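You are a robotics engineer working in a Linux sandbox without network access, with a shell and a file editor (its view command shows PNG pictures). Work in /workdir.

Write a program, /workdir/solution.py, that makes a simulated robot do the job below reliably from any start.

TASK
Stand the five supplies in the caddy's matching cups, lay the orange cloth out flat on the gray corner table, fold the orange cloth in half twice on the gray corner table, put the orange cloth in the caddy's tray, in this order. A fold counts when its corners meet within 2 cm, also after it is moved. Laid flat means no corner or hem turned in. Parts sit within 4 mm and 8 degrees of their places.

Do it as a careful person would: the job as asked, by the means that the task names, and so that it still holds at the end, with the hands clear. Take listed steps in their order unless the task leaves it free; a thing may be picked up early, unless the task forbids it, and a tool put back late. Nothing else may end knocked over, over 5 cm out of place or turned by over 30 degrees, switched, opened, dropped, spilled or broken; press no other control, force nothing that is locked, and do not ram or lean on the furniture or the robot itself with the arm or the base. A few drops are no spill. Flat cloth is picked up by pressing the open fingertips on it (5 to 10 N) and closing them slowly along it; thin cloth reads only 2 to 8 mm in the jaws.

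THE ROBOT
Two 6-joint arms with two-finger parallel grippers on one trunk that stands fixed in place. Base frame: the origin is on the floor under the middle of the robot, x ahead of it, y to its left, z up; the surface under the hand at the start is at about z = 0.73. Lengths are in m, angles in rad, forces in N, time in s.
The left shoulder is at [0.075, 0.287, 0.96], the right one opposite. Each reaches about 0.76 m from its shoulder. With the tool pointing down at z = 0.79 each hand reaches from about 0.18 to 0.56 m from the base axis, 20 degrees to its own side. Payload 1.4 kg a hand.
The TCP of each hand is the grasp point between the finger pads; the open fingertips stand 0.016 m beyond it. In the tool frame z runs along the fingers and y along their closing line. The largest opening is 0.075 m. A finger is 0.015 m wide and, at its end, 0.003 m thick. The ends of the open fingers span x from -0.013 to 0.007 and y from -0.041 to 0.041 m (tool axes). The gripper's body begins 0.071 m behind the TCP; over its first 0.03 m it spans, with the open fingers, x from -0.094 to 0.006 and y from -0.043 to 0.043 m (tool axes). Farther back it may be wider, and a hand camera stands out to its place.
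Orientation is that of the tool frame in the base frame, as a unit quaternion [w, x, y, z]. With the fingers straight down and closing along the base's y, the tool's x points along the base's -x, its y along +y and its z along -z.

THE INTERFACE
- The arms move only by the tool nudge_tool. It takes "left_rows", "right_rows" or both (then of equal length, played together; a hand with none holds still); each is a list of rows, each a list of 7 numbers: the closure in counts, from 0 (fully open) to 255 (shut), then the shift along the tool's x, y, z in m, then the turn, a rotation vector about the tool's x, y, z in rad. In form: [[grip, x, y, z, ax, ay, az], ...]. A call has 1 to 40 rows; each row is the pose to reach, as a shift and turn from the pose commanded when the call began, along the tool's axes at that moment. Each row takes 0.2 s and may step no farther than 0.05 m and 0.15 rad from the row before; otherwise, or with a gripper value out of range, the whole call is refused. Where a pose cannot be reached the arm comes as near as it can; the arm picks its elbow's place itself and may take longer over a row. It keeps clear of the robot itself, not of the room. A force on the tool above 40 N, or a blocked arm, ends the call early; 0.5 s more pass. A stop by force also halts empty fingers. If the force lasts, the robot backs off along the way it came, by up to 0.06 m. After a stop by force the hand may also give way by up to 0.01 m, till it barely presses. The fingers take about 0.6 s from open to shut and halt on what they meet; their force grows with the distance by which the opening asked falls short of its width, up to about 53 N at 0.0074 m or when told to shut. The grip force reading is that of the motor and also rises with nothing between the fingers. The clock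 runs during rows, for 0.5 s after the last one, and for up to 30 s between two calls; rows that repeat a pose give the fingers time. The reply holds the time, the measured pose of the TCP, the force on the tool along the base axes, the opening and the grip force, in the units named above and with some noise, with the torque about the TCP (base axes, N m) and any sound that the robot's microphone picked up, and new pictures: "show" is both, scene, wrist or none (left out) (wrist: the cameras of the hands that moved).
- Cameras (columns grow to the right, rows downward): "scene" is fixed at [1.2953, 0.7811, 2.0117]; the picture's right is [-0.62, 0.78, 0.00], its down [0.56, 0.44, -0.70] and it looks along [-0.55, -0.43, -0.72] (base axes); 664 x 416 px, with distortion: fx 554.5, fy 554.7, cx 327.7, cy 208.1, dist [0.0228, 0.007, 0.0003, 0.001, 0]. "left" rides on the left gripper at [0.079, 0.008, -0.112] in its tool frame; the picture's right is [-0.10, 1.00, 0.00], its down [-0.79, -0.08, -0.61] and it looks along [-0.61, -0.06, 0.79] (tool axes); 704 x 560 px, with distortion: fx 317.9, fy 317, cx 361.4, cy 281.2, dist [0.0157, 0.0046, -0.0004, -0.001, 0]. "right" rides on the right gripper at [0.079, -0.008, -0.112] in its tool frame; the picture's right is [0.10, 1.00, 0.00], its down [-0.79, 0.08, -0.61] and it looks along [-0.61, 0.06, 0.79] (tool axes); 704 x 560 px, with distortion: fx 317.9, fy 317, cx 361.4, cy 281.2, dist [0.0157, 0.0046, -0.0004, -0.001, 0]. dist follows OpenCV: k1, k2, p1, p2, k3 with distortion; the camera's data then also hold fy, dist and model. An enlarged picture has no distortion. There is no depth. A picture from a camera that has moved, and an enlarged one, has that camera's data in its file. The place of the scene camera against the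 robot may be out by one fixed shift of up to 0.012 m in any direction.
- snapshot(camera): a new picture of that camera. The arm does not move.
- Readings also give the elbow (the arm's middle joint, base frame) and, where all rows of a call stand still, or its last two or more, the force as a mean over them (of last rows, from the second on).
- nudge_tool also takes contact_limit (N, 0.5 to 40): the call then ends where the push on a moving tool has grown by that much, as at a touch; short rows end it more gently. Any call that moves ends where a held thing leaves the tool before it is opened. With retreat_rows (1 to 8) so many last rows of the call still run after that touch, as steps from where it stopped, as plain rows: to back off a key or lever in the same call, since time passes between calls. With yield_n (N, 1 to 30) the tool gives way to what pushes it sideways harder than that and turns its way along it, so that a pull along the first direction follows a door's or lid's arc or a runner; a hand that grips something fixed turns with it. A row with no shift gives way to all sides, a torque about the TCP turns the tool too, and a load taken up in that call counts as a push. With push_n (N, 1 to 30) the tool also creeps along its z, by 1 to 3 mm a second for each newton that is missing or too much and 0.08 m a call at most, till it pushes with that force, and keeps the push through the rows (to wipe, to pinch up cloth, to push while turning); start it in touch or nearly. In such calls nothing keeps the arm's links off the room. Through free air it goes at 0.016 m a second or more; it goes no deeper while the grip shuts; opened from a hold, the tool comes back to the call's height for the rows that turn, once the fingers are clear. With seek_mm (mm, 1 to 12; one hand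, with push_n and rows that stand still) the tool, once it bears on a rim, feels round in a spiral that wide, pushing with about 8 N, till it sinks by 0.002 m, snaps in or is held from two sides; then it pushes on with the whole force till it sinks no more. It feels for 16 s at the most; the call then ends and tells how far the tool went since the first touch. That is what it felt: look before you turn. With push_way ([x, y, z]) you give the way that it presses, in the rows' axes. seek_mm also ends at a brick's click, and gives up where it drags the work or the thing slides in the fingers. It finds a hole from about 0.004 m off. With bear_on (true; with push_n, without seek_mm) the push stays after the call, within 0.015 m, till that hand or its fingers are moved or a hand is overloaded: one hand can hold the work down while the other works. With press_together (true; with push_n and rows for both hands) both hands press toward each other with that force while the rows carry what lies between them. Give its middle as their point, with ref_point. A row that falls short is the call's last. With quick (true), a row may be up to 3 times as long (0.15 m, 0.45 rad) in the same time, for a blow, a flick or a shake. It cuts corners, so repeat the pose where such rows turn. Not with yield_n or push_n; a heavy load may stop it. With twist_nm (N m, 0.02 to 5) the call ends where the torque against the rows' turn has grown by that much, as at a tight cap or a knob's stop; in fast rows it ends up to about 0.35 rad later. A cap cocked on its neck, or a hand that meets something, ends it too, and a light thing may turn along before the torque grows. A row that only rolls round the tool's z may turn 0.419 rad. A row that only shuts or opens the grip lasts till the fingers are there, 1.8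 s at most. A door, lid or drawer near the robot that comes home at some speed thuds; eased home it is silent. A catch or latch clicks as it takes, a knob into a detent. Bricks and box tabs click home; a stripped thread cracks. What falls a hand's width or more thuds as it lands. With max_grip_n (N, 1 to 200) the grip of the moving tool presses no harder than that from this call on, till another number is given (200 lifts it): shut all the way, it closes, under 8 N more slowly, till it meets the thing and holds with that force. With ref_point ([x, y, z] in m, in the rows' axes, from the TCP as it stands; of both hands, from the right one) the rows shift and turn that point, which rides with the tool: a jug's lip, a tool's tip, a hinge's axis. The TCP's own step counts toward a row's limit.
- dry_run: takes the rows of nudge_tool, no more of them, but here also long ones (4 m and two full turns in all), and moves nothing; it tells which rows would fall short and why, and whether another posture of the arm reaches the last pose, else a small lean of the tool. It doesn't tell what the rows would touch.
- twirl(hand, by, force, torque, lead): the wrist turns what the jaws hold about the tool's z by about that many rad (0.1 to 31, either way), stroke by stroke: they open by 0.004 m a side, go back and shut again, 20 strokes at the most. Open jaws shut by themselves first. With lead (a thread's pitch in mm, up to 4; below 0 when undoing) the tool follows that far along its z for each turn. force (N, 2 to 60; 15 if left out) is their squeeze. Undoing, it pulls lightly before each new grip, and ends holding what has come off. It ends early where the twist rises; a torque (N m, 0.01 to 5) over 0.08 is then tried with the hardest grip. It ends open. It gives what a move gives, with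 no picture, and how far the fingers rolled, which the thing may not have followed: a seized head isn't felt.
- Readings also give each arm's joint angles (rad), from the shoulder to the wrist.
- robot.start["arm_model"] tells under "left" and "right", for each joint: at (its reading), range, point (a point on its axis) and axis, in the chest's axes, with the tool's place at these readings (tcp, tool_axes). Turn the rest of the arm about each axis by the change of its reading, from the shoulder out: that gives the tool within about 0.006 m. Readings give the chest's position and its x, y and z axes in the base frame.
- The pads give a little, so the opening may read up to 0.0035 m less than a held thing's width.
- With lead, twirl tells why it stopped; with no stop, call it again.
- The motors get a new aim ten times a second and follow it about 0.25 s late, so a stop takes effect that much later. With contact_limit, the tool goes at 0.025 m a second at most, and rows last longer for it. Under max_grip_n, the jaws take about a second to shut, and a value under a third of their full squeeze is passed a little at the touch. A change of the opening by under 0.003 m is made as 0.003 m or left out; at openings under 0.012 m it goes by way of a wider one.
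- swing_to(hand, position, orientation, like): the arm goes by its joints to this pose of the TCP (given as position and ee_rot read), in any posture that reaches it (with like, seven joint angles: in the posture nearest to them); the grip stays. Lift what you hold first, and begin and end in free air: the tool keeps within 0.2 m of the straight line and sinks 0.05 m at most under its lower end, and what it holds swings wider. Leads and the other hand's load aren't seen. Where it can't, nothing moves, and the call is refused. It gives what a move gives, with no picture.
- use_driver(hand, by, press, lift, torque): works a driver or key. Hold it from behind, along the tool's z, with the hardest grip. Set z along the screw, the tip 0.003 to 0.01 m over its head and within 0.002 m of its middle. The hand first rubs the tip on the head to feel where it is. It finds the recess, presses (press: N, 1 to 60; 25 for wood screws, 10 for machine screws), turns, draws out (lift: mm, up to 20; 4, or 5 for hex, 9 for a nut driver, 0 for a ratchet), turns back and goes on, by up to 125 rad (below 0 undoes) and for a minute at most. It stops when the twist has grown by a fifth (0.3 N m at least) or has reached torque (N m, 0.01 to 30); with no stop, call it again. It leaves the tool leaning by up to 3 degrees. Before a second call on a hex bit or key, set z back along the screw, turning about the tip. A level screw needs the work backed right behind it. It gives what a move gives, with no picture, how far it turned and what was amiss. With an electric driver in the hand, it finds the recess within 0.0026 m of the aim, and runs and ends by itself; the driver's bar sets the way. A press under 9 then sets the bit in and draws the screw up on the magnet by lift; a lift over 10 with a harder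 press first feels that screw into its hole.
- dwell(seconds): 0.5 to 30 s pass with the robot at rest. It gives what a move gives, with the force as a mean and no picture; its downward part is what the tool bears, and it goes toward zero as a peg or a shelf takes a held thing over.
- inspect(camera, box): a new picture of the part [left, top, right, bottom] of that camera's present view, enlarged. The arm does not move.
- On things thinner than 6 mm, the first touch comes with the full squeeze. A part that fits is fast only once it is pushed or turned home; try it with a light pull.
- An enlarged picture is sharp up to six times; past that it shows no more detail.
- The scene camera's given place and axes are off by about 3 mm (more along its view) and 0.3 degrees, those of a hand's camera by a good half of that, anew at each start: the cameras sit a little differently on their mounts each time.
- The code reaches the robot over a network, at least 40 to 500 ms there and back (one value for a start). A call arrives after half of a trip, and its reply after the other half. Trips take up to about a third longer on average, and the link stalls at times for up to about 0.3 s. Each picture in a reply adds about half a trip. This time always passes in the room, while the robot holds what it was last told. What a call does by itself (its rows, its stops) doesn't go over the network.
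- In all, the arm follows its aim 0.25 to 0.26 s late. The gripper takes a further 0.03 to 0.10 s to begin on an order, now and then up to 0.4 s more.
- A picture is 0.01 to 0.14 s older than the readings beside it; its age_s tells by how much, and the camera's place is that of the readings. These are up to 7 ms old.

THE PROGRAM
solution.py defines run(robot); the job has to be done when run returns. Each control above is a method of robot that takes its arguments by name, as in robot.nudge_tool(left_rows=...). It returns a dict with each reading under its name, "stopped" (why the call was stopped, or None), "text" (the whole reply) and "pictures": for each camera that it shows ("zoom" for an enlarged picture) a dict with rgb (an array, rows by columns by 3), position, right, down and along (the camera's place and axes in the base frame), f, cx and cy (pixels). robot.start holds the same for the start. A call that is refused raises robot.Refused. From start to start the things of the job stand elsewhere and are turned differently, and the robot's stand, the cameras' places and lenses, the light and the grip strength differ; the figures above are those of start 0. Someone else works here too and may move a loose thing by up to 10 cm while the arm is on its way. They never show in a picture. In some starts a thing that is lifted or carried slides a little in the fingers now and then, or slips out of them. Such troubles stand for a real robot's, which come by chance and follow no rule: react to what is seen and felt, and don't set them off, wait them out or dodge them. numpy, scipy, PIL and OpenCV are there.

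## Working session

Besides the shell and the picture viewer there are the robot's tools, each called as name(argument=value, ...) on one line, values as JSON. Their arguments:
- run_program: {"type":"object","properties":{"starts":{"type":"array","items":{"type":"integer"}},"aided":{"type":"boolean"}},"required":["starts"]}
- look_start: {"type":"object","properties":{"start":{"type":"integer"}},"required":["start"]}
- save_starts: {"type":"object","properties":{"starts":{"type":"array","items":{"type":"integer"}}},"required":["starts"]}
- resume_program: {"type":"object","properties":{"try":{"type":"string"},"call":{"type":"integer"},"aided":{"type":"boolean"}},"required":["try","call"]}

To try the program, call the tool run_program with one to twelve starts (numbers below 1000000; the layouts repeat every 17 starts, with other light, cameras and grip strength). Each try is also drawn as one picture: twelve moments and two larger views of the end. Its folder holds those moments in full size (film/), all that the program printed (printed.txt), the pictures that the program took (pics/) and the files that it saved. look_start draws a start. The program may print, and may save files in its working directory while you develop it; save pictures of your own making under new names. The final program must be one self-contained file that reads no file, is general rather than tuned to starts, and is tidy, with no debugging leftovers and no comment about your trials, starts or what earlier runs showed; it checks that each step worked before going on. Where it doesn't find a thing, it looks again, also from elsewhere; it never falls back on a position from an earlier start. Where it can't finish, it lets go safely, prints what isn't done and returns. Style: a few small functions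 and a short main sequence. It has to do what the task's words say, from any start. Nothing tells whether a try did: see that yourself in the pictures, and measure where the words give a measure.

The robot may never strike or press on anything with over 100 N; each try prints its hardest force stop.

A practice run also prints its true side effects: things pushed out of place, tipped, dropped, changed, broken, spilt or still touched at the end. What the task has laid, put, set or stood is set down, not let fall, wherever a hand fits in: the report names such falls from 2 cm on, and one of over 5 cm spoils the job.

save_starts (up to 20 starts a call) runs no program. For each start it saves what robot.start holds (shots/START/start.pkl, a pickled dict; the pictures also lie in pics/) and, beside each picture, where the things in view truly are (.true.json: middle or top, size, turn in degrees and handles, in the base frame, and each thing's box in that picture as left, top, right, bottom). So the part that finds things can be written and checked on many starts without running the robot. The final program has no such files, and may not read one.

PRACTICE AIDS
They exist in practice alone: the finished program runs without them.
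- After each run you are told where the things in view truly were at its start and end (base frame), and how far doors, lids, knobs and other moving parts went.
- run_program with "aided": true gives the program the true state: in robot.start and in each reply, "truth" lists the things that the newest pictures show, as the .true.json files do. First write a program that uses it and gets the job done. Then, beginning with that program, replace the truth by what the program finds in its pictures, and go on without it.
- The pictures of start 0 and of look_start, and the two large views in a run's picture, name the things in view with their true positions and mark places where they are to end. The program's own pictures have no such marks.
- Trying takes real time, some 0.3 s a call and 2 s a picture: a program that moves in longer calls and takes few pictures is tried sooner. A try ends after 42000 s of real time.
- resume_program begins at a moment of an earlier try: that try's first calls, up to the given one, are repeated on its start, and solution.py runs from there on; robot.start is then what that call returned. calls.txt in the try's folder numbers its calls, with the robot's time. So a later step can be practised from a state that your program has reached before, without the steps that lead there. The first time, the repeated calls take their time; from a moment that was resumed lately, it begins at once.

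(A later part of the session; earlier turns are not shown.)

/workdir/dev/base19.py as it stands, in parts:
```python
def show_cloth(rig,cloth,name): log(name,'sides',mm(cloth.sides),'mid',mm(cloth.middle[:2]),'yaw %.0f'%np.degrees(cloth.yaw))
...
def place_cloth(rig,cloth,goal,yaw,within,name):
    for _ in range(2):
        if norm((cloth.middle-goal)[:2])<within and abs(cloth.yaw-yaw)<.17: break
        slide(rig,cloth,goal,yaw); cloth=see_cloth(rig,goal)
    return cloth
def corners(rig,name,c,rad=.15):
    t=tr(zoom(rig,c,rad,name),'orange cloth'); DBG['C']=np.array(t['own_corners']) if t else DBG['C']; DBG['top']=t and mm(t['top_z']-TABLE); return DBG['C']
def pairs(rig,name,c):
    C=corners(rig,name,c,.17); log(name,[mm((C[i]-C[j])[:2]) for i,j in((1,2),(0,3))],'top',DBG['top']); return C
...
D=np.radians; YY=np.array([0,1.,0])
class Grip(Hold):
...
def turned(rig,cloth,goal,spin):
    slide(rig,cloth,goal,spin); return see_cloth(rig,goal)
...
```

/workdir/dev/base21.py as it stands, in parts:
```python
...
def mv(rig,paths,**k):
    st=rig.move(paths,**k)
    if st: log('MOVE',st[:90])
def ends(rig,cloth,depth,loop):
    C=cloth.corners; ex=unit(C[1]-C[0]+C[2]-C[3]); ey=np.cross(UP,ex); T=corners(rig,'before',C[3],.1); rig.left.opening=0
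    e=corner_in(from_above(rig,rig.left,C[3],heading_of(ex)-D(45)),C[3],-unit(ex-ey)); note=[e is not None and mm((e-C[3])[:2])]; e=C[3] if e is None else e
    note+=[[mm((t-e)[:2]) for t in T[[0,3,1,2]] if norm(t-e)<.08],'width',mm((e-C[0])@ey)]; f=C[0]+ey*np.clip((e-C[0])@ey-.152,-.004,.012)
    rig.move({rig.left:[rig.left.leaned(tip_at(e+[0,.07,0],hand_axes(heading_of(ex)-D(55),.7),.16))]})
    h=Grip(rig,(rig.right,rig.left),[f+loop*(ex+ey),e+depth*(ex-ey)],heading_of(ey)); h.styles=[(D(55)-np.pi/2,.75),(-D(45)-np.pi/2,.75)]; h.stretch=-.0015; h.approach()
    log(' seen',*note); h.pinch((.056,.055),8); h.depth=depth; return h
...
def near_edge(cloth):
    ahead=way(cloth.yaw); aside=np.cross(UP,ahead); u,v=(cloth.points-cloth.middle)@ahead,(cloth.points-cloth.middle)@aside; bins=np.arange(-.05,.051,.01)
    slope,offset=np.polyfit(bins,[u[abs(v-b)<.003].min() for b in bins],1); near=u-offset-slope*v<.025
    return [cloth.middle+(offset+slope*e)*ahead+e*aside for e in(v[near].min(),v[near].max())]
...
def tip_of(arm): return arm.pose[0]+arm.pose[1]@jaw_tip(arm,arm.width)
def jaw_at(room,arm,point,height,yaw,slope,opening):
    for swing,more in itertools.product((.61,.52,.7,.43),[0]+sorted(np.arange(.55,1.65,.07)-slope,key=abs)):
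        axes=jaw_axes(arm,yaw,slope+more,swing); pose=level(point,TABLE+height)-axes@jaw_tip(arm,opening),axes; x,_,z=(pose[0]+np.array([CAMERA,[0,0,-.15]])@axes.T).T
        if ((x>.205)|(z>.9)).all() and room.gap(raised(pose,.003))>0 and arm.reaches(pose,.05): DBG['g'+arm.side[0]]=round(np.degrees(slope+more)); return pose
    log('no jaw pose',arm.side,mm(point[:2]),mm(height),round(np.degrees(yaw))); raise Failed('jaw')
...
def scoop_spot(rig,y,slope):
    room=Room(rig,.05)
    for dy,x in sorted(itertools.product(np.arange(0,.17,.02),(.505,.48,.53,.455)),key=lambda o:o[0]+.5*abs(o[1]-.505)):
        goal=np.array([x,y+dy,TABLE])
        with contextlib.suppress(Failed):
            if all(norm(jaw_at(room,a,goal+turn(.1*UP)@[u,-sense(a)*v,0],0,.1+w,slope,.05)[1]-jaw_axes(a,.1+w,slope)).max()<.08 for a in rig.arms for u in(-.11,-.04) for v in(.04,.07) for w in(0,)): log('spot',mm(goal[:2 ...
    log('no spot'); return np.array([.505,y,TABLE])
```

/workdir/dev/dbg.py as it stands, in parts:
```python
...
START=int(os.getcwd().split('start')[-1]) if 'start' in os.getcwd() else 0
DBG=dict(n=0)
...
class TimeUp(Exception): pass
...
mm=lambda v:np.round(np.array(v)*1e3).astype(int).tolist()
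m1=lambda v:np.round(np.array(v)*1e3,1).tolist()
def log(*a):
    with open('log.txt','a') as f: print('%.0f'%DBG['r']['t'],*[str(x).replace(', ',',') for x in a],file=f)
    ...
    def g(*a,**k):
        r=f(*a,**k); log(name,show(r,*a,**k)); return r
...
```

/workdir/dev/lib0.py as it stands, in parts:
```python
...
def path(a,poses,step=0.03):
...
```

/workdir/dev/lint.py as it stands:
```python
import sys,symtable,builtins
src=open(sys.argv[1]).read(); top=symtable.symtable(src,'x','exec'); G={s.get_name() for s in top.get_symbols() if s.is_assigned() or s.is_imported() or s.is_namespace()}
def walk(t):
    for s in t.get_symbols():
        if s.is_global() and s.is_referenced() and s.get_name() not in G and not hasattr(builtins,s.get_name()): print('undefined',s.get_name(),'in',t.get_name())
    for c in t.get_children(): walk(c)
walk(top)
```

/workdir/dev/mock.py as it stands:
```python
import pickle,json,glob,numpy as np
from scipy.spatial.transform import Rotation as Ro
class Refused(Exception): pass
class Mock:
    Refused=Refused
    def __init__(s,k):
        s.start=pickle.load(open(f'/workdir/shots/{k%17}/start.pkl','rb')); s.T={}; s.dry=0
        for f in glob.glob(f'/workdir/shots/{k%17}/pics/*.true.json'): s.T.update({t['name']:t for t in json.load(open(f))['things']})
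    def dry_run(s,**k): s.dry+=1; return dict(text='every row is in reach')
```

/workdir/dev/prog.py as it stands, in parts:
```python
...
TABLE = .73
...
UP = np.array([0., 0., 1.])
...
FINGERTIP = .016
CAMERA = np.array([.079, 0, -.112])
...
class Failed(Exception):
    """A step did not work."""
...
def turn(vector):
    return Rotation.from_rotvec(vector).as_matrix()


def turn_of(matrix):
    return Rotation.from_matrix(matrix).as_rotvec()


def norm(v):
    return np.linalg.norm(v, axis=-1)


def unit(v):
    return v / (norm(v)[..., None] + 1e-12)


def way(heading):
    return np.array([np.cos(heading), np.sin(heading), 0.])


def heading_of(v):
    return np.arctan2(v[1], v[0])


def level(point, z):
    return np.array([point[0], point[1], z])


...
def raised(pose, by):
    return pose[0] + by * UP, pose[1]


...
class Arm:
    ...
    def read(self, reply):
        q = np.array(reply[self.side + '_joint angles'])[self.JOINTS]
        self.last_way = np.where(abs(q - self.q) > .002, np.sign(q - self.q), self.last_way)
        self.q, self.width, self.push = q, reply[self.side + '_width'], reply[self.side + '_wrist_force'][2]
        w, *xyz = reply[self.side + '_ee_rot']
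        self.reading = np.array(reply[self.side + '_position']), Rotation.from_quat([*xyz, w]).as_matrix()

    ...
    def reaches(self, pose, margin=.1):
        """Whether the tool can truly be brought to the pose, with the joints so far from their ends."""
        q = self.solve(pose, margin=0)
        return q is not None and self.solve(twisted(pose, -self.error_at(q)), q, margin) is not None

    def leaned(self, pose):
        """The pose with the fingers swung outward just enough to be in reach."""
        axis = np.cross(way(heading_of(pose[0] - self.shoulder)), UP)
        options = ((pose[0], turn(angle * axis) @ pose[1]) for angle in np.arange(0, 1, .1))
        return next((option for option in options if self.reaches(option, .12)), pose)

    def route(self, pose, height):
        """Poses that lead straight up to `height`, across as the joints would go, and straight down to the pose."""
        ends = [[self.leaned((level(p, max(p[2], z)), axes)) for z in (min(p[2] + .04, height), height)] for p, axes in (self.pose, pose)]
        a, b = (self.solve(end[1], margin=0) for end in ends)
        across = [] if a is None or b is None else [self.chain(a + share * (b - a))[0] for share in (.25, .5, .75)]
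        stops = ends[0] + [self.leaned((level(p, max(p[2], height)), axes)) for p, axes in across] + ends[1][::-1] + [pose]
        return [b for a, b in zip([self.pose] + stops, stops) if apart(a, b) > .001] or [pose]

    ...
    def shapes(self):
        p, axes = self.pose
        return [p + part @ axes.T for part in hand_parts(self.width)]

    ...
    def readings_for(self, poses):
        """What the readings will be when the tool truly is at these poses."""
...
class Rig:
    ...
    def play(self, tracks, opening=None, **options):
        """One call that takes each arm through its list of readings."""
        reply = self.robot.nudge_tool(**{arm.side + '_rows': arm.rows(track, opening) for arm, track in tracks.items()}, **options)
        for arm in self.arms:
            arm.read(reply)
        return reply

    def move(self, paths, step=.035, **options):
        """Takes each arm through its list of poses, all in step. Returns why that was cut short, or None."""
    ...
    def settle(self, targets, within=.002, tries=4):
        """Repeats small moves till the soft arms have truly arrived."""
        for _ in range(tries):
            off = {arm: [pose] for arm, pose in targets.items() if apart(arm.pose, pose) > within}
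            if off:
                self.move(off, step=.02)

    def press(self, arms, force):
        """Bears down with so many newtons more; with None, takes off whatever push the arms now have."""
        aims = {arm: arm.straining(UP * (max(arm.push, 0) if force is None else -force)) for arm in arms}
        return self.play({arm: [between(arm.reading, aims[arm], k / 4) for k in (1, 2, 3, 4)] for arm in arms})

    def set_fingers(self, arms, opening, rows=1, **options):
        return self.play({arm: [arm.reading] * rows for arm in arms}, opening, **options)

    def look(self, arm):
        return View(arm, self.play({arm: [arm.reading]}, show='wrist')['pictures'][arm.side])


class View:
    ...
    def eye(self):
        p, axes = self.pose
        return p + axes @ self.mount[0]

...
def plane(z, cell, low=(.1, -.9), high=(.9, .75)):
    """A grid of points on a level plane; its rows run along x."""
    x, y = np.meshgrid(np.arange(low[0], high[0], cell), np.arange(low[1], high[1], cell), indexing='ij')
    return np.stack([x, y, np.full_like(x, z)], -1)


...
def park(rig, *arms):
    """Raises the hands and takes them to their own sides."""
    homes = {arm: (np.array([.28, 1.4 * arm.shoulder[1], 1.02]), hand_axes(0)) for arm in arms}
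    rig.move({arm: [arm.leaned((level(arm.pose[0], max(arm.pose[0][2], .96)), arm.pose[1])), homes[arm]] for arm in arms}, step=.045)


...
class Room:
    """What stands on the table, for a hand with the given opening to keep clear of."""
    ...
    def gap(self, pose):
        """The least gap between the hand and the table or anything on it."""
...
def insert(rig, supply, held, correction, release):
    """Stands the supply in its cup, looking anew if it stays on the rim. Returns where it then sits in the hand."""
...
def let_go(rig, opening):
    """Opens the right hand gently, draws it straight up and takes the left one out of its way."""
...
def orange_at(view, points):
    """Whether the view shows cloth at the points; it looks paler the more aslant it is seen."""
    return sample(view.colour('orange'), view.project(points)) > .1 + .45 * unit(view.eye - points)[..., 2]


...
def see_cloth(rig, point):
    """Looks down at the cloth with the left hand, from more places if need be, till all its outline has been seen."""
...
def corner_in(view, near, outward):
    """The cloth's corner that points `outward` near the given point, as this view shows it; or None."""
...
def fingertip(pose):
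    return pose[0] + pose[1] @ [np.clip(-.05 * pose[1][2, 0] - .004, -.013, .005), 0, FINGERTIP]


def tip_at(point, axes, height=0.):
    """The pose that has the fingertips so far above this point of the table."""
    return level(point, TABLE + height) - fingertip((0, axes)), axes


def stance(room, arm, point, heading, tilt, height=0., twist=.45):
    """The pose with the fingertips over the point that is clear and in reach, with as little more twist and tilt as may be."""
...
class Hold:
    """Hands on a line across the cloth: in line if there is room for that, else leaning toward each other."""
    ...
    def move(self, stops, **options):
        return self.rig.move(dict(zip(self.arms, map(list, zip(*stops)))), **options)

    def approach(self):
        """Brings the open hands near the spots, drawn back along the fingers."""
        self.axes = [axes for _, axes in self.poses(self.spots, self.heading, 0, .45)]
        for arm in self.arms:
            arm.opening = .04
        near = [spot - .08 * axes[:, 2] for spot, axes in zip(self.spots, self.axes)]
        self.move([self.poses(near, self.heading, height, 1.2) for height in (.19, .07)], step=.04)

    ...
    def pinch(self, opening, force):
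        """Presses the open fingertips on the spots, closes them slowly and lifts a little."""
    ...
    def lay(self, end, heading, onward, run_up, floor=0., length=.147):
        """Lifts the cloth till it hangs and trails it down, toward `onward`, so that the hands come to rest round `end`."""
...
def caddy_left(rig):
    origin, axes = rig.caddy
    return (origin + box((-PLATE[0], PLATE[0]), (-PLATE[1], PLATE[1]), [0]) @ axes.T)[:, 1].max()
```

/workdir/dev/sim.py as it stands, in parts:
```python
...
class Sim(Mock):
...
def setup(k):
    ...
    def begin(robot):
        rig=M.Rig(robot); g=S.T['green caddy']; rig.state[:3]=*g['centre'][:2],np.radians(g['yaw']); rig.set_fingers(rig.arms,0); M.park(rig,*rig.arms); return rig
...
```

View /workdir/dev/s1.png

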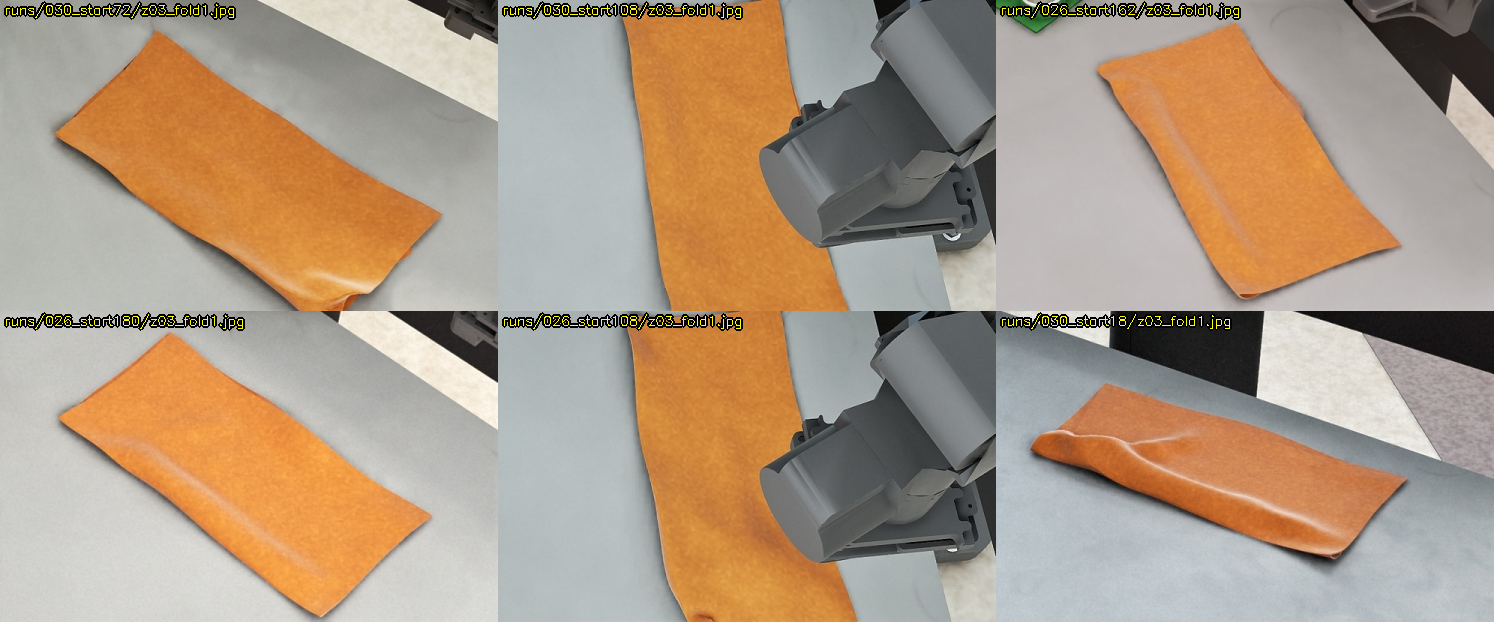

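```bash
cd /workdir; cat > dev/y5.py <<'E'
import sys; sys.path.insert(0,'/workdir/dev')
from sim import *
M,S=setup(0); rig=M.begin(S); room=M.Room(rig,.02); D=np.radians
def ax(slope,swing,yaw=0): return M.turn(yaw*M.UP)@M.turn([0,slope,0])@M.turn(swing*M.UP)@np.array([[0,0,1],[-1,0,0],[0,-1,0]])
for arm,ys,sw in((rig.right,(.09,.155),(.3,.5)),(rig.left,(.36,.43),(.1,-.1,.3))):
  for y in ys:
    for s in sw:
      out=[]
      for x,h in((.34,0),(.37,0),(.40,0),(.43,0),(.48,.08),(.53,.13),(.56,.17),(.59,.17),(.41,.17)):
        ok=[a for a in range(25,95,5) if arm.reaches((M.level([x,y],.736+h)-ax(D(a),s)@[.005,.005,.016],ax(D(a),s)),.06)]
        out.append(f'{x},{h}:{ok[0]}-{ok[-1]}' if ok else f'{x},{h}:--')
      print(arm.side[0],y,s,*out)
E
python dev/y5.py; cd /workdir; python dev/w5.py 4 0,0,704,560 030_start54:down/0/-1,down/0/0 030_start144:down/0/-1,down/0/0 030_start72:down/0/-1,down/0/0 030_start198:down/0/-1,down/0/0
```

```text
r 0.09 0.3 0.34,0:25-90 0.37,0:25-90 0.4,0:25-90 0.43,0:25-90 0.48,0.08:25-75 0.53,0.13:25-60 0.56,0.17:25-55 0.59,0.17:25-45 0.41,0.17:25-85
r 0.09 0.5 0.34,0:25-90 0.37,0:25-90 0.4,0:25-90 0.43,0:25-90 0.48,0.08:25-85 0.53,0.13:25-70 0.56,0.17:25-60 0.59,0.17:25-55 0.41,0.17:25-90
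r 0.155 0.3 0.34,0:25-90 0.37,0:25-90 0.4,0:25-80 0.43,0:25-75 0.48,0.08:25-60 0.53,0.13:25-45 0.56,0.17:25-40 0.59,0.17:25-30 0.41,0.17:25-65
r 0.155 0.5 0.34,0:25-90 0.37,0:25-90 0.4,0:25-90 0.43,0:25-90 0.48,0.08:25-75 0.53,0.13:25-60 0.56,0.17:25-50 0.59,0.17:25-40 0.41,0.17:25-80
l 0.36 0.1 0.34,0:45-90 0.37,0:40-90 0.4,0:35-90 0.43,0:35-90 0.48,0.08:25-90 0.53,0.13:25-90 0.56,0.17:25-80 0.59,0.17:25-75 0.41,0.17:25-90
l 0.36 -0.1 0.34,0:35-90 0.37,0:35-90 0.4,0:30-90 0.43,0:30-90 0.48,0.08:25-90 0.53,0.13:25-90 0.56,0.17:25-80 0.59,0.17:25-75 0.41,0.17:25-90
l 0.36 0.3 0.34,0:50-90 0.37,0:45-90 0.4,0:40-90 0.43,0:35-90 0.48,0.08:25-90 0.53,0.13:25-90 0.56,0.17:25-85 0.59,0.17:25-80 0.41,0.17:25-90
l 0.43 0.1 0.34,0:35-90 0.37,0:30-90 0.4,0:30-90 0.43,0:30-90 0.48,0.08:25-90 0.53,0.13:25-90 0.56,0.17:25-80 0.59,0.17:25-75 0.41,0.17:25-90
l 0.43 -0.1 0.34,0:25-90 0.37,0:25-90 0.4,0:25-90 0.43,0:25-90 0.48,0.08:25-90 0.53,0.13:25-85 0.56,0.17:25-75 0.59,0.17:25-70 0.41,0.17:25-90
l 0.43 0.3 0.34,0:40-90 0.37,0:40-90 0.4,0:35-90 0.43,0:35-90 0.48,0.08:25-90 0.53,0.13:25-90 0.56,0.17:25-80 0.59,0.17:25-75 0.41,0.17:25-90
```

View /workdir/dev/s1.png

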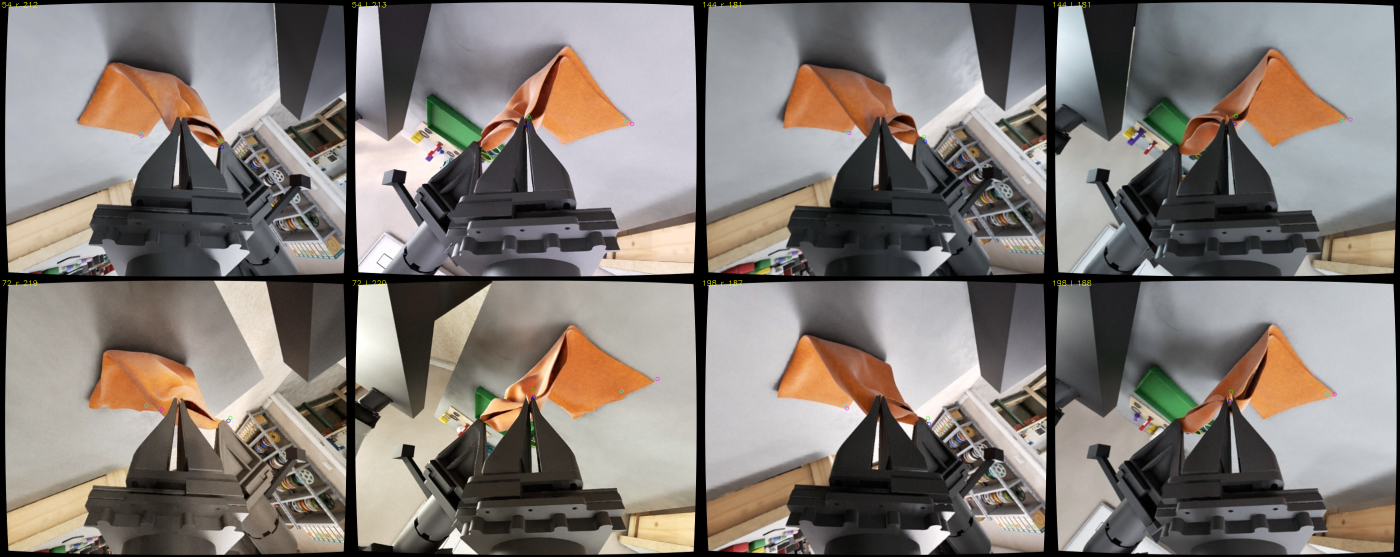

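```bash
cd /workdir
cat > dev/base22.py <<'E'
def flat_axes(yaw,slope,swing,s): return turn(yaw*UP)@turn([0,slope,0])@turn(s*swing*UP)@np.array([[0,0,1],[-s,0,0],[0,-s,0]])
def flat_tip(s,opening): return np.array([.005,s*(opening/2+.003),FINGERTIP])
def flat_at(room,arm,point,height,yaw,slope,swing,opening=.002):
    for ds,more in sorted(itertools.product((0,.1,-.1,.2,-.2,.3),np.arange(-.91,.92,.07)),key=lambda o:3*abs(o[0])+abs(o[1])):
        if not .5<slope+more<1.65: continue
        axes=flat_axes(yaw,slope+more,swing+ds,1); pose=level(point,TABLE+height)-axes@flat_tip(1,opening),axes; x,_,z=(pose[0]+np.array([CAMERA,[0,0,-.15]])@axes.T).T
        if ((x>.205)|(z>.9)).all() and room.gap(raised(pose,.003))>0 and arm.reaches(pose,.05): DBG['g'+arm.side[0]]=round(np.degrees(slope+more)),round(np.degrees(swing+ds)); return pose
    log('no flat pose',arm.side,mm(point[:2]),mm(height)); raise Failed('flat')
def drape(rig,cloth,inset,end,slope,release):
    C=cloth.corners; ahead=unit(C[1]-C[0]+C[2]-C[3]); v=np.cross(UP,ahead); a=(C[0]+C[1])/2; b=(C[2]+C[3])/2
    h=Grip(rig,(rig.right,rig.left),[a+.012*v,b-inset*v],heading_of(v)); h.stretch=-.0005; h.approach()
    for i,arm in enumerate(h.arms):
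        view=rig.look(arm); pair,out=((C[3],C[2]),v) if i else((C[0],C[1]),-v); e=[corner_in(view,c,unit(out+k*ahead)) for c,k in zip(pair,(-1,1))]
        if e[0] is not None and e[1] is not None: h.spots[i]=(e[0]+e[1])/2-(.012,inset)[i]*out
        h.spots[i]=h.spots[i]-.001*ahead
    h.pinch((.04,.04),8); [rig.look(a) for a in h.arms]
    mid=np.mean(h.spots,0); yaw=heading_of(h.spots[1]-h.spots[0])-np.pi/2; X=way(0); length=.143; hang=.178; start=end+(length+.035)*X
    swings=[np.arcsin(ax[:,2]@way(yaw+np.pi/2)) for ax in h.axes]
    at=lambda m,z,w,sl:[flat_at(h.room,a,m+k*(h.span/2-.0005)*way(w+np.pi/2),z,w,sl,sw) for a,k,sw in zip(h.arms,(-1,1),swings)]
    h.move([at(mid,.09,yaw,D(85)),at(mid,hang,yaw,D(75))]+[at(mid+t*(start-mid),hang,(1-t)*yaw,D(75-20*t)) for t in(.33,.67,1,1)],step=.025)
    T=corners(rig,'hang',level(start,TABLE+.08),.2); log(' hang',DBG['gr'],DBG['gl'],[mm(T[i]-T[j]) for i,j in((1,2),(0,3))])
    h.move([at(end+t*length*X,.01+t*(length-.024),0,slope+t*(D(55)-slope)) for t in(1,.57,.14,0)],step=.015); rig.settle(dict(zip(h.arms,at(end,.004,0,slope))),.004,1)
    T=corners(rig,'held',end+.07*X,.2); log(' held',DBG['gr'],DBG['gl'],[mm((T[i]-T[j])[:2]) for i,j in((1,2),(0,3))]); h.ends=[fingertip(a.pose)+.145*X for a in h.arms]
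    w,back,rise=release; now=[(a.pose[0]+a.pose[1]@flat_tip(1,a.width),a.pose[1]) for a in h.arms]; out=lambda d,w:[(p+d*(rise*UP-X)-ax@flat_tip(1,w),ax) for p,ax in now]
    rig.play({a:a.readings_for([out(0,w*k/3)[i] for k in(1,2,3)]) for i,a in enumerate(h.arms)},w); h.move([[a.leaned(p) for a,p in zip(h.arms,out(back,w))]],step=.005)
    h.move([[a.leaned((a.pose[0]+up*UP,turn(t*YY)@a.pose[1])) for a in h.arms] for up,t in((.02,0),(.11,.3))],step=.03); park(rig,*h.arms); pairs(rig,'fold1',end+.07*X); return h
def to_strip(rig,x,slope,release):
    for s in rig.supplies: s.done=True
    cloth=see_cloth(rig,[.5,.33]); y0=np.clip(caddy_left(rig)+.085,.09,.155)
    cloth=place_cloth(rig,cloth,np.array([.41,y0+.14,TABLE]),0,.035,'slid'); park(rig,rig.left)
    drape(rig,cloth,.021,np.array([.375,y0+.14,TABLE]),slope,release)
    cloth=see_cloth(rig,[.44,y0+.14]); show_cloth(rig,cloth,'one'); goal=np.array([x,y0+.077,TABLE])
    for _ in range(3):
        lengthwise=cloth.sides[0]>cloth.sides[1]
        if lengthwise and norm((cloth.middle-goal)[:2])<.025 and abs(cloth.yaw)<.12: break
        cloth=turned(rig,cloth,goal,0 if lengthwise else np.pi/2); show_cloth(rig,cloth,'turned')
    if cloth.sides[0]<.2: raise Failed('not turned')
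    park(rig,rig.left); return cloth,y0
def extreme(view,near,direction,reach=.12):
    grid=level(near,0)+plane(TABLE+.003,.0015,(-reach,-reach),(reach,reach)); points=grid[cv2.morphologyEx(np.uint8(orange_at(view,grid)),cv2.MORPH_OPEN,np.ones((3,3)))>0]
    return points[np.argsort(points@direction)[-3:]].mean(0)
def lying(rig,h,near,tag):
    views=[rig.look(a) for a in h.arms]; F,B=[extreme(v,near,way(k*.8)) for v,k in zip(views,(-1,1))]; yaw=heading_of(B-F)-np.pi/2
    f,b=[extreme(v,near,way(yaw+k*2.2)) for v,k in zip(views,(-1,1))]; T=corners(rig,tag,near,.15)
    log(' '+tag,'loop',mm(norm(F-f)),'hem',mm(norm(B-b)),'end',mm(norm(B-F)),'yaw %.0f %.0f'%(np.degrees(yaw),np.degrees(heading_of(B+F-b-f))),'B',mm(B[:2]),[mm((T[i]-B)[:2]) for i in np.argsort(T[:,2])[:2]],'hands',[mm(fingertip(a.pose)-level(p,TABLE)) for a,p in zip(h.arms,(f,b))])
    return F,B
def flip(rig,h,heights,lag,short,release):
    mid=np.mean(h.spots,0); half=h.span/2+h.stretch
    def at(x,z,t,y=mid[1],yaw=0,lag=0):
        out=[]
        for i,k in enumerate((-1,1)):
            dz=abs(z[1]-z[0])/2; p=np.array([x,y,TABLE])+k*np.sqrt(half**2-dz**2)*way(yaw+np.pi/2-lag/(2*half)); arm=h.arms[i]; base=turn(yaw*UP)@turn(t*D((60,65)[i])*YY)
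            for less in np.arange(1,-.01,-.05):
                pose=tip_at(p,arm.leaned(tip_at(p,turn(less*yaw*UP)@turn(less*t*D((60,65)[i])*YY)@h.axes[i],z[i]))[1],z[i]); cx,_,cz=pose[0]+pose[1]@CAMERA
                if arm.reaches(pose,.08) and h.room.gap(pose)>.004 and (cx>.2 or cz>.885): break
            else: log('no pose',arm.side,mm(p),mm(z[i])); raise Failed('pitched')
            out.append(pose); DBG['g'+arm.side[0]]=round(np.degrees(turn_of(pose[1]@h.axes[i].T)[1]))
        return out
    H=np.array(heights[0]); h.move([at(mid[0],(.07,.07),.2),at(.29,H-.012,.35,lag=-lag/2),at(.255,H,.5,lag=-lag),at(.255,H,.5,lag=-lag),at(.305,H,.65)],step=.02)
    near=np.array([.37,mid[1],TABLE]); F,B=lying(rig,h,near,'apex')
    for H in heights[1:]: h.move([at(.31,H,.65)],step=.01); F,B=lying(rig,h,near,'apex')
    yaw=heading_of(B-F)-np.pi/2; ex=way(yaw); end=level(B,TABLE)-(h.depth+short)*ex-(h.depth+half)*np.cross(UP,ex); h.onward=ex
    to=lambda d,z,t:at((end-d*ex)[0],(z,z),t,(end-d*ex)[1],yaw)
    h.move([to(.08,.1,.85),to(.04,.065,1),to(.012,.028,1)],step=.015); rig.settle(dict(zip(h.arms,to(0,.016,1))),.003,3); h.move([to(0,.012,1)],step=.005)
    [rig.look(a) for a in h.arms]; C=corners(rig,'down',B,.1); log('down',DBG['gr'],DBG['gl'],[mm((C[i]-level(B,TABLE))@turn(yaw*UP)) for i in ORDER])
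    h.let_go(*release); return end-.05*ex
ORDER=(1,2,0,3)
def show(rig,name,c,R=np.eye(3)):
    C=corners(rig,name,c,.125); m=C.mean(0); m[2]=TABLE; log(name,'=%d/%d'%tuple(1e3*max(norm((a-b)[:n]) for a in C for b in C) for n in(3,2)),[mm((C[i]-m)@R) for i in ORDER],'top',DBG['top']); return C
class Clamp(Clamp):
    def __init__(s,rig,cloth,slope,teeth,pinned,tag):
        s.rig,s.slope,s.teeth,s.tag,s.depth=rig,slope,teeth,tag,.024; R,L=s.arms=rig.right,rig.left; r,l=near_edge(cloth); aside=unit(l-r); s.yaw=heading_of(aside)-np.pi/2; s.ahead=way(s.yaw); s.room=Room(rig,s.OPEN); inset=.022
        s.C0=corners(rig,tag+'0',cloth.middle,.12)
        if pinned:
            pin=stance(s.room,L,l-.04*aside+.085*s.ahead,s.yaw-np.pi/2,.6,.006); L.opening=.03
            mv(rig,{L:L.route(raised(pin,.03),TABLE+.14)},step=.045); rig.settle({L:raised(pin,.008)},.004,2); mv(rig,{L:[pin]},step=.004); rig.press([L],3)
            s.scoop({R:r+inset*aside},True); rig.press([L],-3); mv(rig,{L:[raised(L.pose,.025),raised(L.pose,.06)]},step=.02); s.scoop({L:l-inset*aside},False)
        else: s.scoop({R:r+inset*aside,L:l-inset*aside},True)
        s.room=Room(rig,.02); tips=[tip_of(a) for a in s.arms]; s.mid=np.mean(tips,0); s.span=norm((tips[1]-tips[0])[:2]); s.yaw=heading_of(tips[1]-tips[0])-np.pi/2; s.twist=heading_of(s.ahead)-s.yaw
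    def scoop(s,noses,first):
        rig=s.rig; arms=list(noses); at=lambda a,d,h,w=s.OPEN:jaw_at(s.room,a,noses[a]+d*s.ahead,h,s.yaw,s.slope,w); go=lambda f,**k:mv(rig,{a:f(a) for a in arms},**k)
        rel=lambda a:(tip_of(a)-level(noses[a],TABLE))@turn(s.yaw*UP); note=[]; mark=lambda:note.append([mm(rel(a)[[0,2]]) for a in arms])
        for a in arms:
            a.opening=s.OPEN; mv(rig,{a:a.route(at(a,-.03,.04),TABLE+.16) if first else [at(a,-.03,.06),at(a,-.03,.04)]},step=.04)
        rig.settle({a:at(a,-.02,.007) for a in arms},.003,3); [rig.look(a) for a in arms]; go(lambda a:[at(a,-.016,0)],step=.004); h={}; bite,*lifts=s.teeth
        for a in arms:
            opts=dict(push_n=2,push_way=(-UP@a.pose[1]).tolist()); rig.play({a:[a.reading]*3},**opts); h[a]=rel(a)[2]; mv(rig,{a:[at(a,bite,h[a])]},step=.005,**opts)
        mark(); [rig.look(a) for a in arms]; d=bite
        for lift in lifts:
            go(lambda a:[at(a,d,h[a]+lift)],step=.005); rig.settle({a:at(a,d,h[a]+lift) for a in arms},.003,1); mark(); [rig.look(a) for a in arms]
            d+=(lift-.002)/np.tan(s.slope); go(lambda a:[at(a,d,h[a]+.002)],step=.007); mark()
        [rig.look(a) for a in arms]; C=corners(rig,s.tag+'in',np.mean(list(noses.values()),0)+.03*s.ahead,.1)
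        rig.play({a:a.readings_for([at(a,d,h[a]+.002+.004*k,w) for k,w in enumerate((.05,.045,.037,.028,.018),1)]) for a in arms},.018); r=rig.set_fingers(arms,0,1,max_grip_n=25); rig.set_fingers(arms,0,2,max_grip_n=200)
        mark(); [rig.look(a) for a in arms]; log(' scoop',[a.side[0] for a in arms],[DBG['g'+a.side[0]] for a in arms],*note,'moved',mm((C-s.C0).mean(0)[:2]),'w',m1([a.width for a in arms]),r['stopped'] and 'STOP' or '')
E
cat > dev/exp22.py <<'E'
def run_cloth(robot,k):
    rig=begin(robot); slope1,rel1=((40,(.024,.025,.3)),(40,(.014,.03,.5)),(55,(.024,.025,.3)))[k%3]
    heights=([(.11,.125)],[(.12,.13)],[(.13,.135)],[(.1,.11),(.125,.135)])[k%4]; lag=(0,.025)[k//4%2]; release=((.018,.02),(.022,0),(.013,.03))[k//4]
    teeth=((.008,.016),(.008,.011,.011))[k%2]; pinned=k%6<4 and k!=9; slope=37
    log('lay',slope1,mm(rel1),'| H',mm(heights),'lag',mm(lag),mm(release),'| teeth',mm(teeth),'pin',pinned)
    cloth,y0=to_strip(rig,.485,D(slope1),rel1); h=ends(rig,cloth,.014,.013); c=flip(rig,h,heights,lag,0,release); show(rig,'fold2',c)
    cloth=see_cloth(rig,c); show_cloth(rig,cloth,'packet'); goal=scoop_spot(rig,y0+.085,D(slope)); o,a=rig.caddy
    cloth=place_cloth(rig,cloth,goal,.1,.03,''); c=Clamp(rig,cloth,D(slope),teeth,pinned,'a')
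    n=np.array([.385,goal[1]-.007,TABLE]); c.lay(n,.1,0,.03,D(55),D(slope+3)); c.let_go(.25); show(rig,'relaid',n+[.075,0,0]); show_cloth(rig,see_cloth(rig,goal),'packet')
def run(robot):
    DBG['cap']=400
    try: run_cloth(robot,START//17)
    except (TimeUp,Failed) as e: print('ended',repr(e))
E
cat > dev/x12.py <<'E'
import sys; sys.path.insert(0,'/workdir/dev')
from sim import *
from scipy.optimize import linprog
from scipy.spatial import ConvexHull
def depth(A,B):
    E=np.r_[ConvexHull(A).equations,ConvexHull(B).equations]; r=linprog([0,0,0,1],A_ub=np.c_[E[:,:3],-np.ones(len(E))],b_ub=-E[:,3],bounds=[(None,None)]*4); return 2*r.x[3]
for k in map(int,sys.argv[1:]):
    M,S=setup(k); G=[]; Z=.732; mv=M.mv
    def m(rig,paths,**kw):
        for i in range(len(list(paths.values())[0])):
            mv(rig,{a:[p[i]] for a,p in paths.items()},**kw); a,b=[x.shapes() for x in rig.arms]
            if M.norm(rig.left.pose[0]-rig.right.pose[0])<.25: G.append((*min((round(1e3*depth(p,q)),i,j) for i,p in enumerate(a) for j,q in enumerate(b) if min(i,j)>1),round(S.r["t"])))
    M.mv=m; M.Hold.move=lambda s,stops,**k:m(s.rig,dict(zip(s.arms,map(list,zip(*stops)))),**k)
    def c(rig,name,c,rad=0):
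        M.DBG['top']=0; return np.array([[.45,S.poly[:,1].max(),Z]]*4)
    ly=M.lying
    def l(*a):
        y0,y1=S.poly[:,1].min(),S.poly[:,1].max(); S.poly=np.array([[.305,y0,Z],[.46,y0,Z],[.46,y1,Z],[.305,y1,Z]]); return ly(*a)
    M.lying=l; M.corners=c; M.run(S); L=open('log.txt').read().split('\n'); print(k%17,round(S.r['t']),L[-2].split()[1],S.short[:2],[g for g in G if g[0]<8],*[' '.join(l.split()[1:4]) for l in L if any(w in l for w in('spot','scoop','hang',' laid ',' held','down'))],[l for l in L if 'no ' in l or 'MOVE' in l],flush=True)
E
sh dev/mk.sh; cat dev/prog.py dev/dbg.py dev/sup.py dev/base19.py dev/base21.py dev/base22.py dev/exp22.py > solution.py; python dev/lint.py solution.py; (python dev/x12.py 0 18 36 54 72 90 > /tmp/a.txt 2>&1 & python dev/x12.py 108 126 144 162 180 198 > /tmp/b.txt 2>&1; wait); cat /tmp/a.txt /tmp/b.txt | cut -c1-420; cat /tmp/sim_start0/log.txt | cut -c1-200
```

```text
0 244 packet [] [] hang (55,17) (55,6) held (40,17) (40,6) down 40 54 spot [505,175] 0 scoop ['r'] [37] scoop ['l'] [37] hang 55 55 laid 40 40 []
1 247 packet [] [] hang (55,17) (55,6) held (40,17) (40,6) down 42 54 spot [505,175] 0 scoop ['r'] [37] scoop ['l'] [37] hang 55 55 laid 40 40 []
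2 244 packet [] [] hang (55,17) (55,6) held (55,17) (55,6) down 44 54 spot [505,175] 0 scoop ['r'] [37] scoop ['l'] [37] hang 55 55 laid 40 40 []
3 253 packet [] [] hang (55,17) (55,6) held (40,17) (40,6) down 44 54 spot [505,175] 0 scoop ['r'] [37] scoop ['l'] [37] hang 55 55 laid 40 40 []
4 228 packet [] [] hang (47,25) (55,6) held (40,25) (40,6) down 26 54 spot [505,238] 0 scoop ['r','l'] [37,37] hang 44 55 laid 40 40 []
5 229 packet [] [] hang (55,17) (55,6) held (55,17) (55,6) down 44 54 spot [505,175] 0 scoop ['r','l'] [37,37] hang 55 55 laid 40 40 []
6 241 packet [] [] hang (47,25) (55,6) held (40,25) (40,6) down 33 54 spot [505,240] 0 scoop ['r'] [37] scoop ['l'] [37] hang 44 55 laid 40 40 []
7 247 packet [] [] hang (47,16) (55,6) held (40,16) (40,6) down 27 54 spot [505,239] 40 scoop ['r'] [37] scoop ['l'] [37] hang 44 55 laid 40 40 []
8 243 packet [] [] hang (51,17) (55,6) held (55,17) (55,6) down 44 54 spot [505,175] 0 scoop ['r'] [37] scoop ['l'] [37] hang 55 55 laid 40 40 []
9 232 packet [] [] hang (47,16) (55,6) held (40,16) (40,6) down 30 54 spot [505,231] 40 scoop ['r','l'] [37,37] hang 48 55 laid 40 40 []
10 229 packet [] [] hang (55,17) (55,6) held (40,17) (40,6) down 44 54 spot [505,175] 0 scoop ['r','l'] [37,37] hang 55 55 laid 40 40 []
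11 237 packet [] [] hang (55,17) (55,6) held (55,17) (55,6) down 44 54 spot [505,175] 0 scoop ['r','l'] [37,37] hang 55 55 laid 40 40 []
3 lay 40 [24,25,300] | H [[110,125]] lag 0 [18,20] | teeth [8,16] pin True
42  pinch  [0,0] [[0,0,0],[0,0,0]] [2.0,2.0] [2.0,2.0]
50  hang (55,17) (55,6) [[0,0,0],[0,0,0]]
57  held (40,17) (40,6) [[0,0],[0,0]]
66 fold1 [[0,0],[0,0]] top 0
73 one sides [142,296,146,296] mid [455,233] yaw 0
96 turned sides [298,146,298,142] mid [486,167] yaw 0
108  seen [1,1] [] width 143
113  pinch  [0,0] [[0,0,0],[0,0,0]] [2.0,2.0] [2.0,2.0]
120  apex loop 152 hem 152 end 142 yaw 0 -0 B [458,238] [[-8,1],[-8,1]] hands [[-2,11,110],[-1,-16,125]]
127 down 40 54 [[-8,1,2],[-8,1,2],[-8,1,2],[-8,1,2]]
137 fold2 =0/0 [[0,0,2],[0,0,2],[0,0,2],[0,0,2]] top 0
145 packet sides [154,144,154,144] mid [383,167] yaw 0
145 spot [505,175] 0
194  scoop ['r'] [37] [[8,0]] [[8,16]] [[27,2]] [[32,28]] moved [0,0] w [2.0] 
212  scoop ['l'] [37] [[8,0]] [[8,16]] [[27,2]] [[32,28]] moved [0,0] w [2.0] 
218  hang 55 55 [2.0,2.0] [[-108,27,-156],[-108,27,-156],[-108,27,-156],[-108,27,-156]]
226 aheld =0/0 [[0,0,2],[0,0,2],[0,0,2],[0,0,2]] top 0
226  laid 40 40
236 relaid =0/0 [[0,0,2],[0,0,2],[0,0,2],[0,0,2]] top 0
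244 packet sides [153,143,155,145] mid [506,176] yaw 6
```

```bash
cd /workdir; sed -i 's/lag=-lag/lag=lag/g' dev/base22.py; cat dev/prog.py dev/dbg.py dev/sup.py dev/base19.py dev/base21.py dev/base22.py dev/exp22.py > solution.py; python dev/lint.py solution.py; (python dev/x12.py 72 90 > /tmp/a.txt 2>&1 & python dev/x12.py 108 126 > /tmp/b.txt 2>&1; wait); cat /tmp/a.txt /tmp/b.txt | cut -c1-220
```

```text
4 228 packet [] [] hang (47,25) (55,6) held (40,25) (40,6) down 26 54 spot [505,238] 0 scoop ['r','l'] [37,37] hang 44 55 laid 40 40 []
5 229 packet [] [] hang (55,17) (55,6) held (55,17) (55,6) down 44 54 spot [505,175] 0 scoop ['r','l'] [37,37] hang 55 55 laid 40 40 []
6 241 packet [] [] hang (47,25) (55,6) held (40,25) (40,6) down 33 54 spot [505,240] 0 scoop ['r'] [37] scoop ['l'] [37] hang 44 55 laid 40 40 []
7 247 packet [] [] hang (47,16) (55,6) held (40,16) (40,6) down 27 54 spot [505,239] 40 scoop ['r'] [37] scoop ['l'] [37] hang 44 55 laid 40 40 []
```

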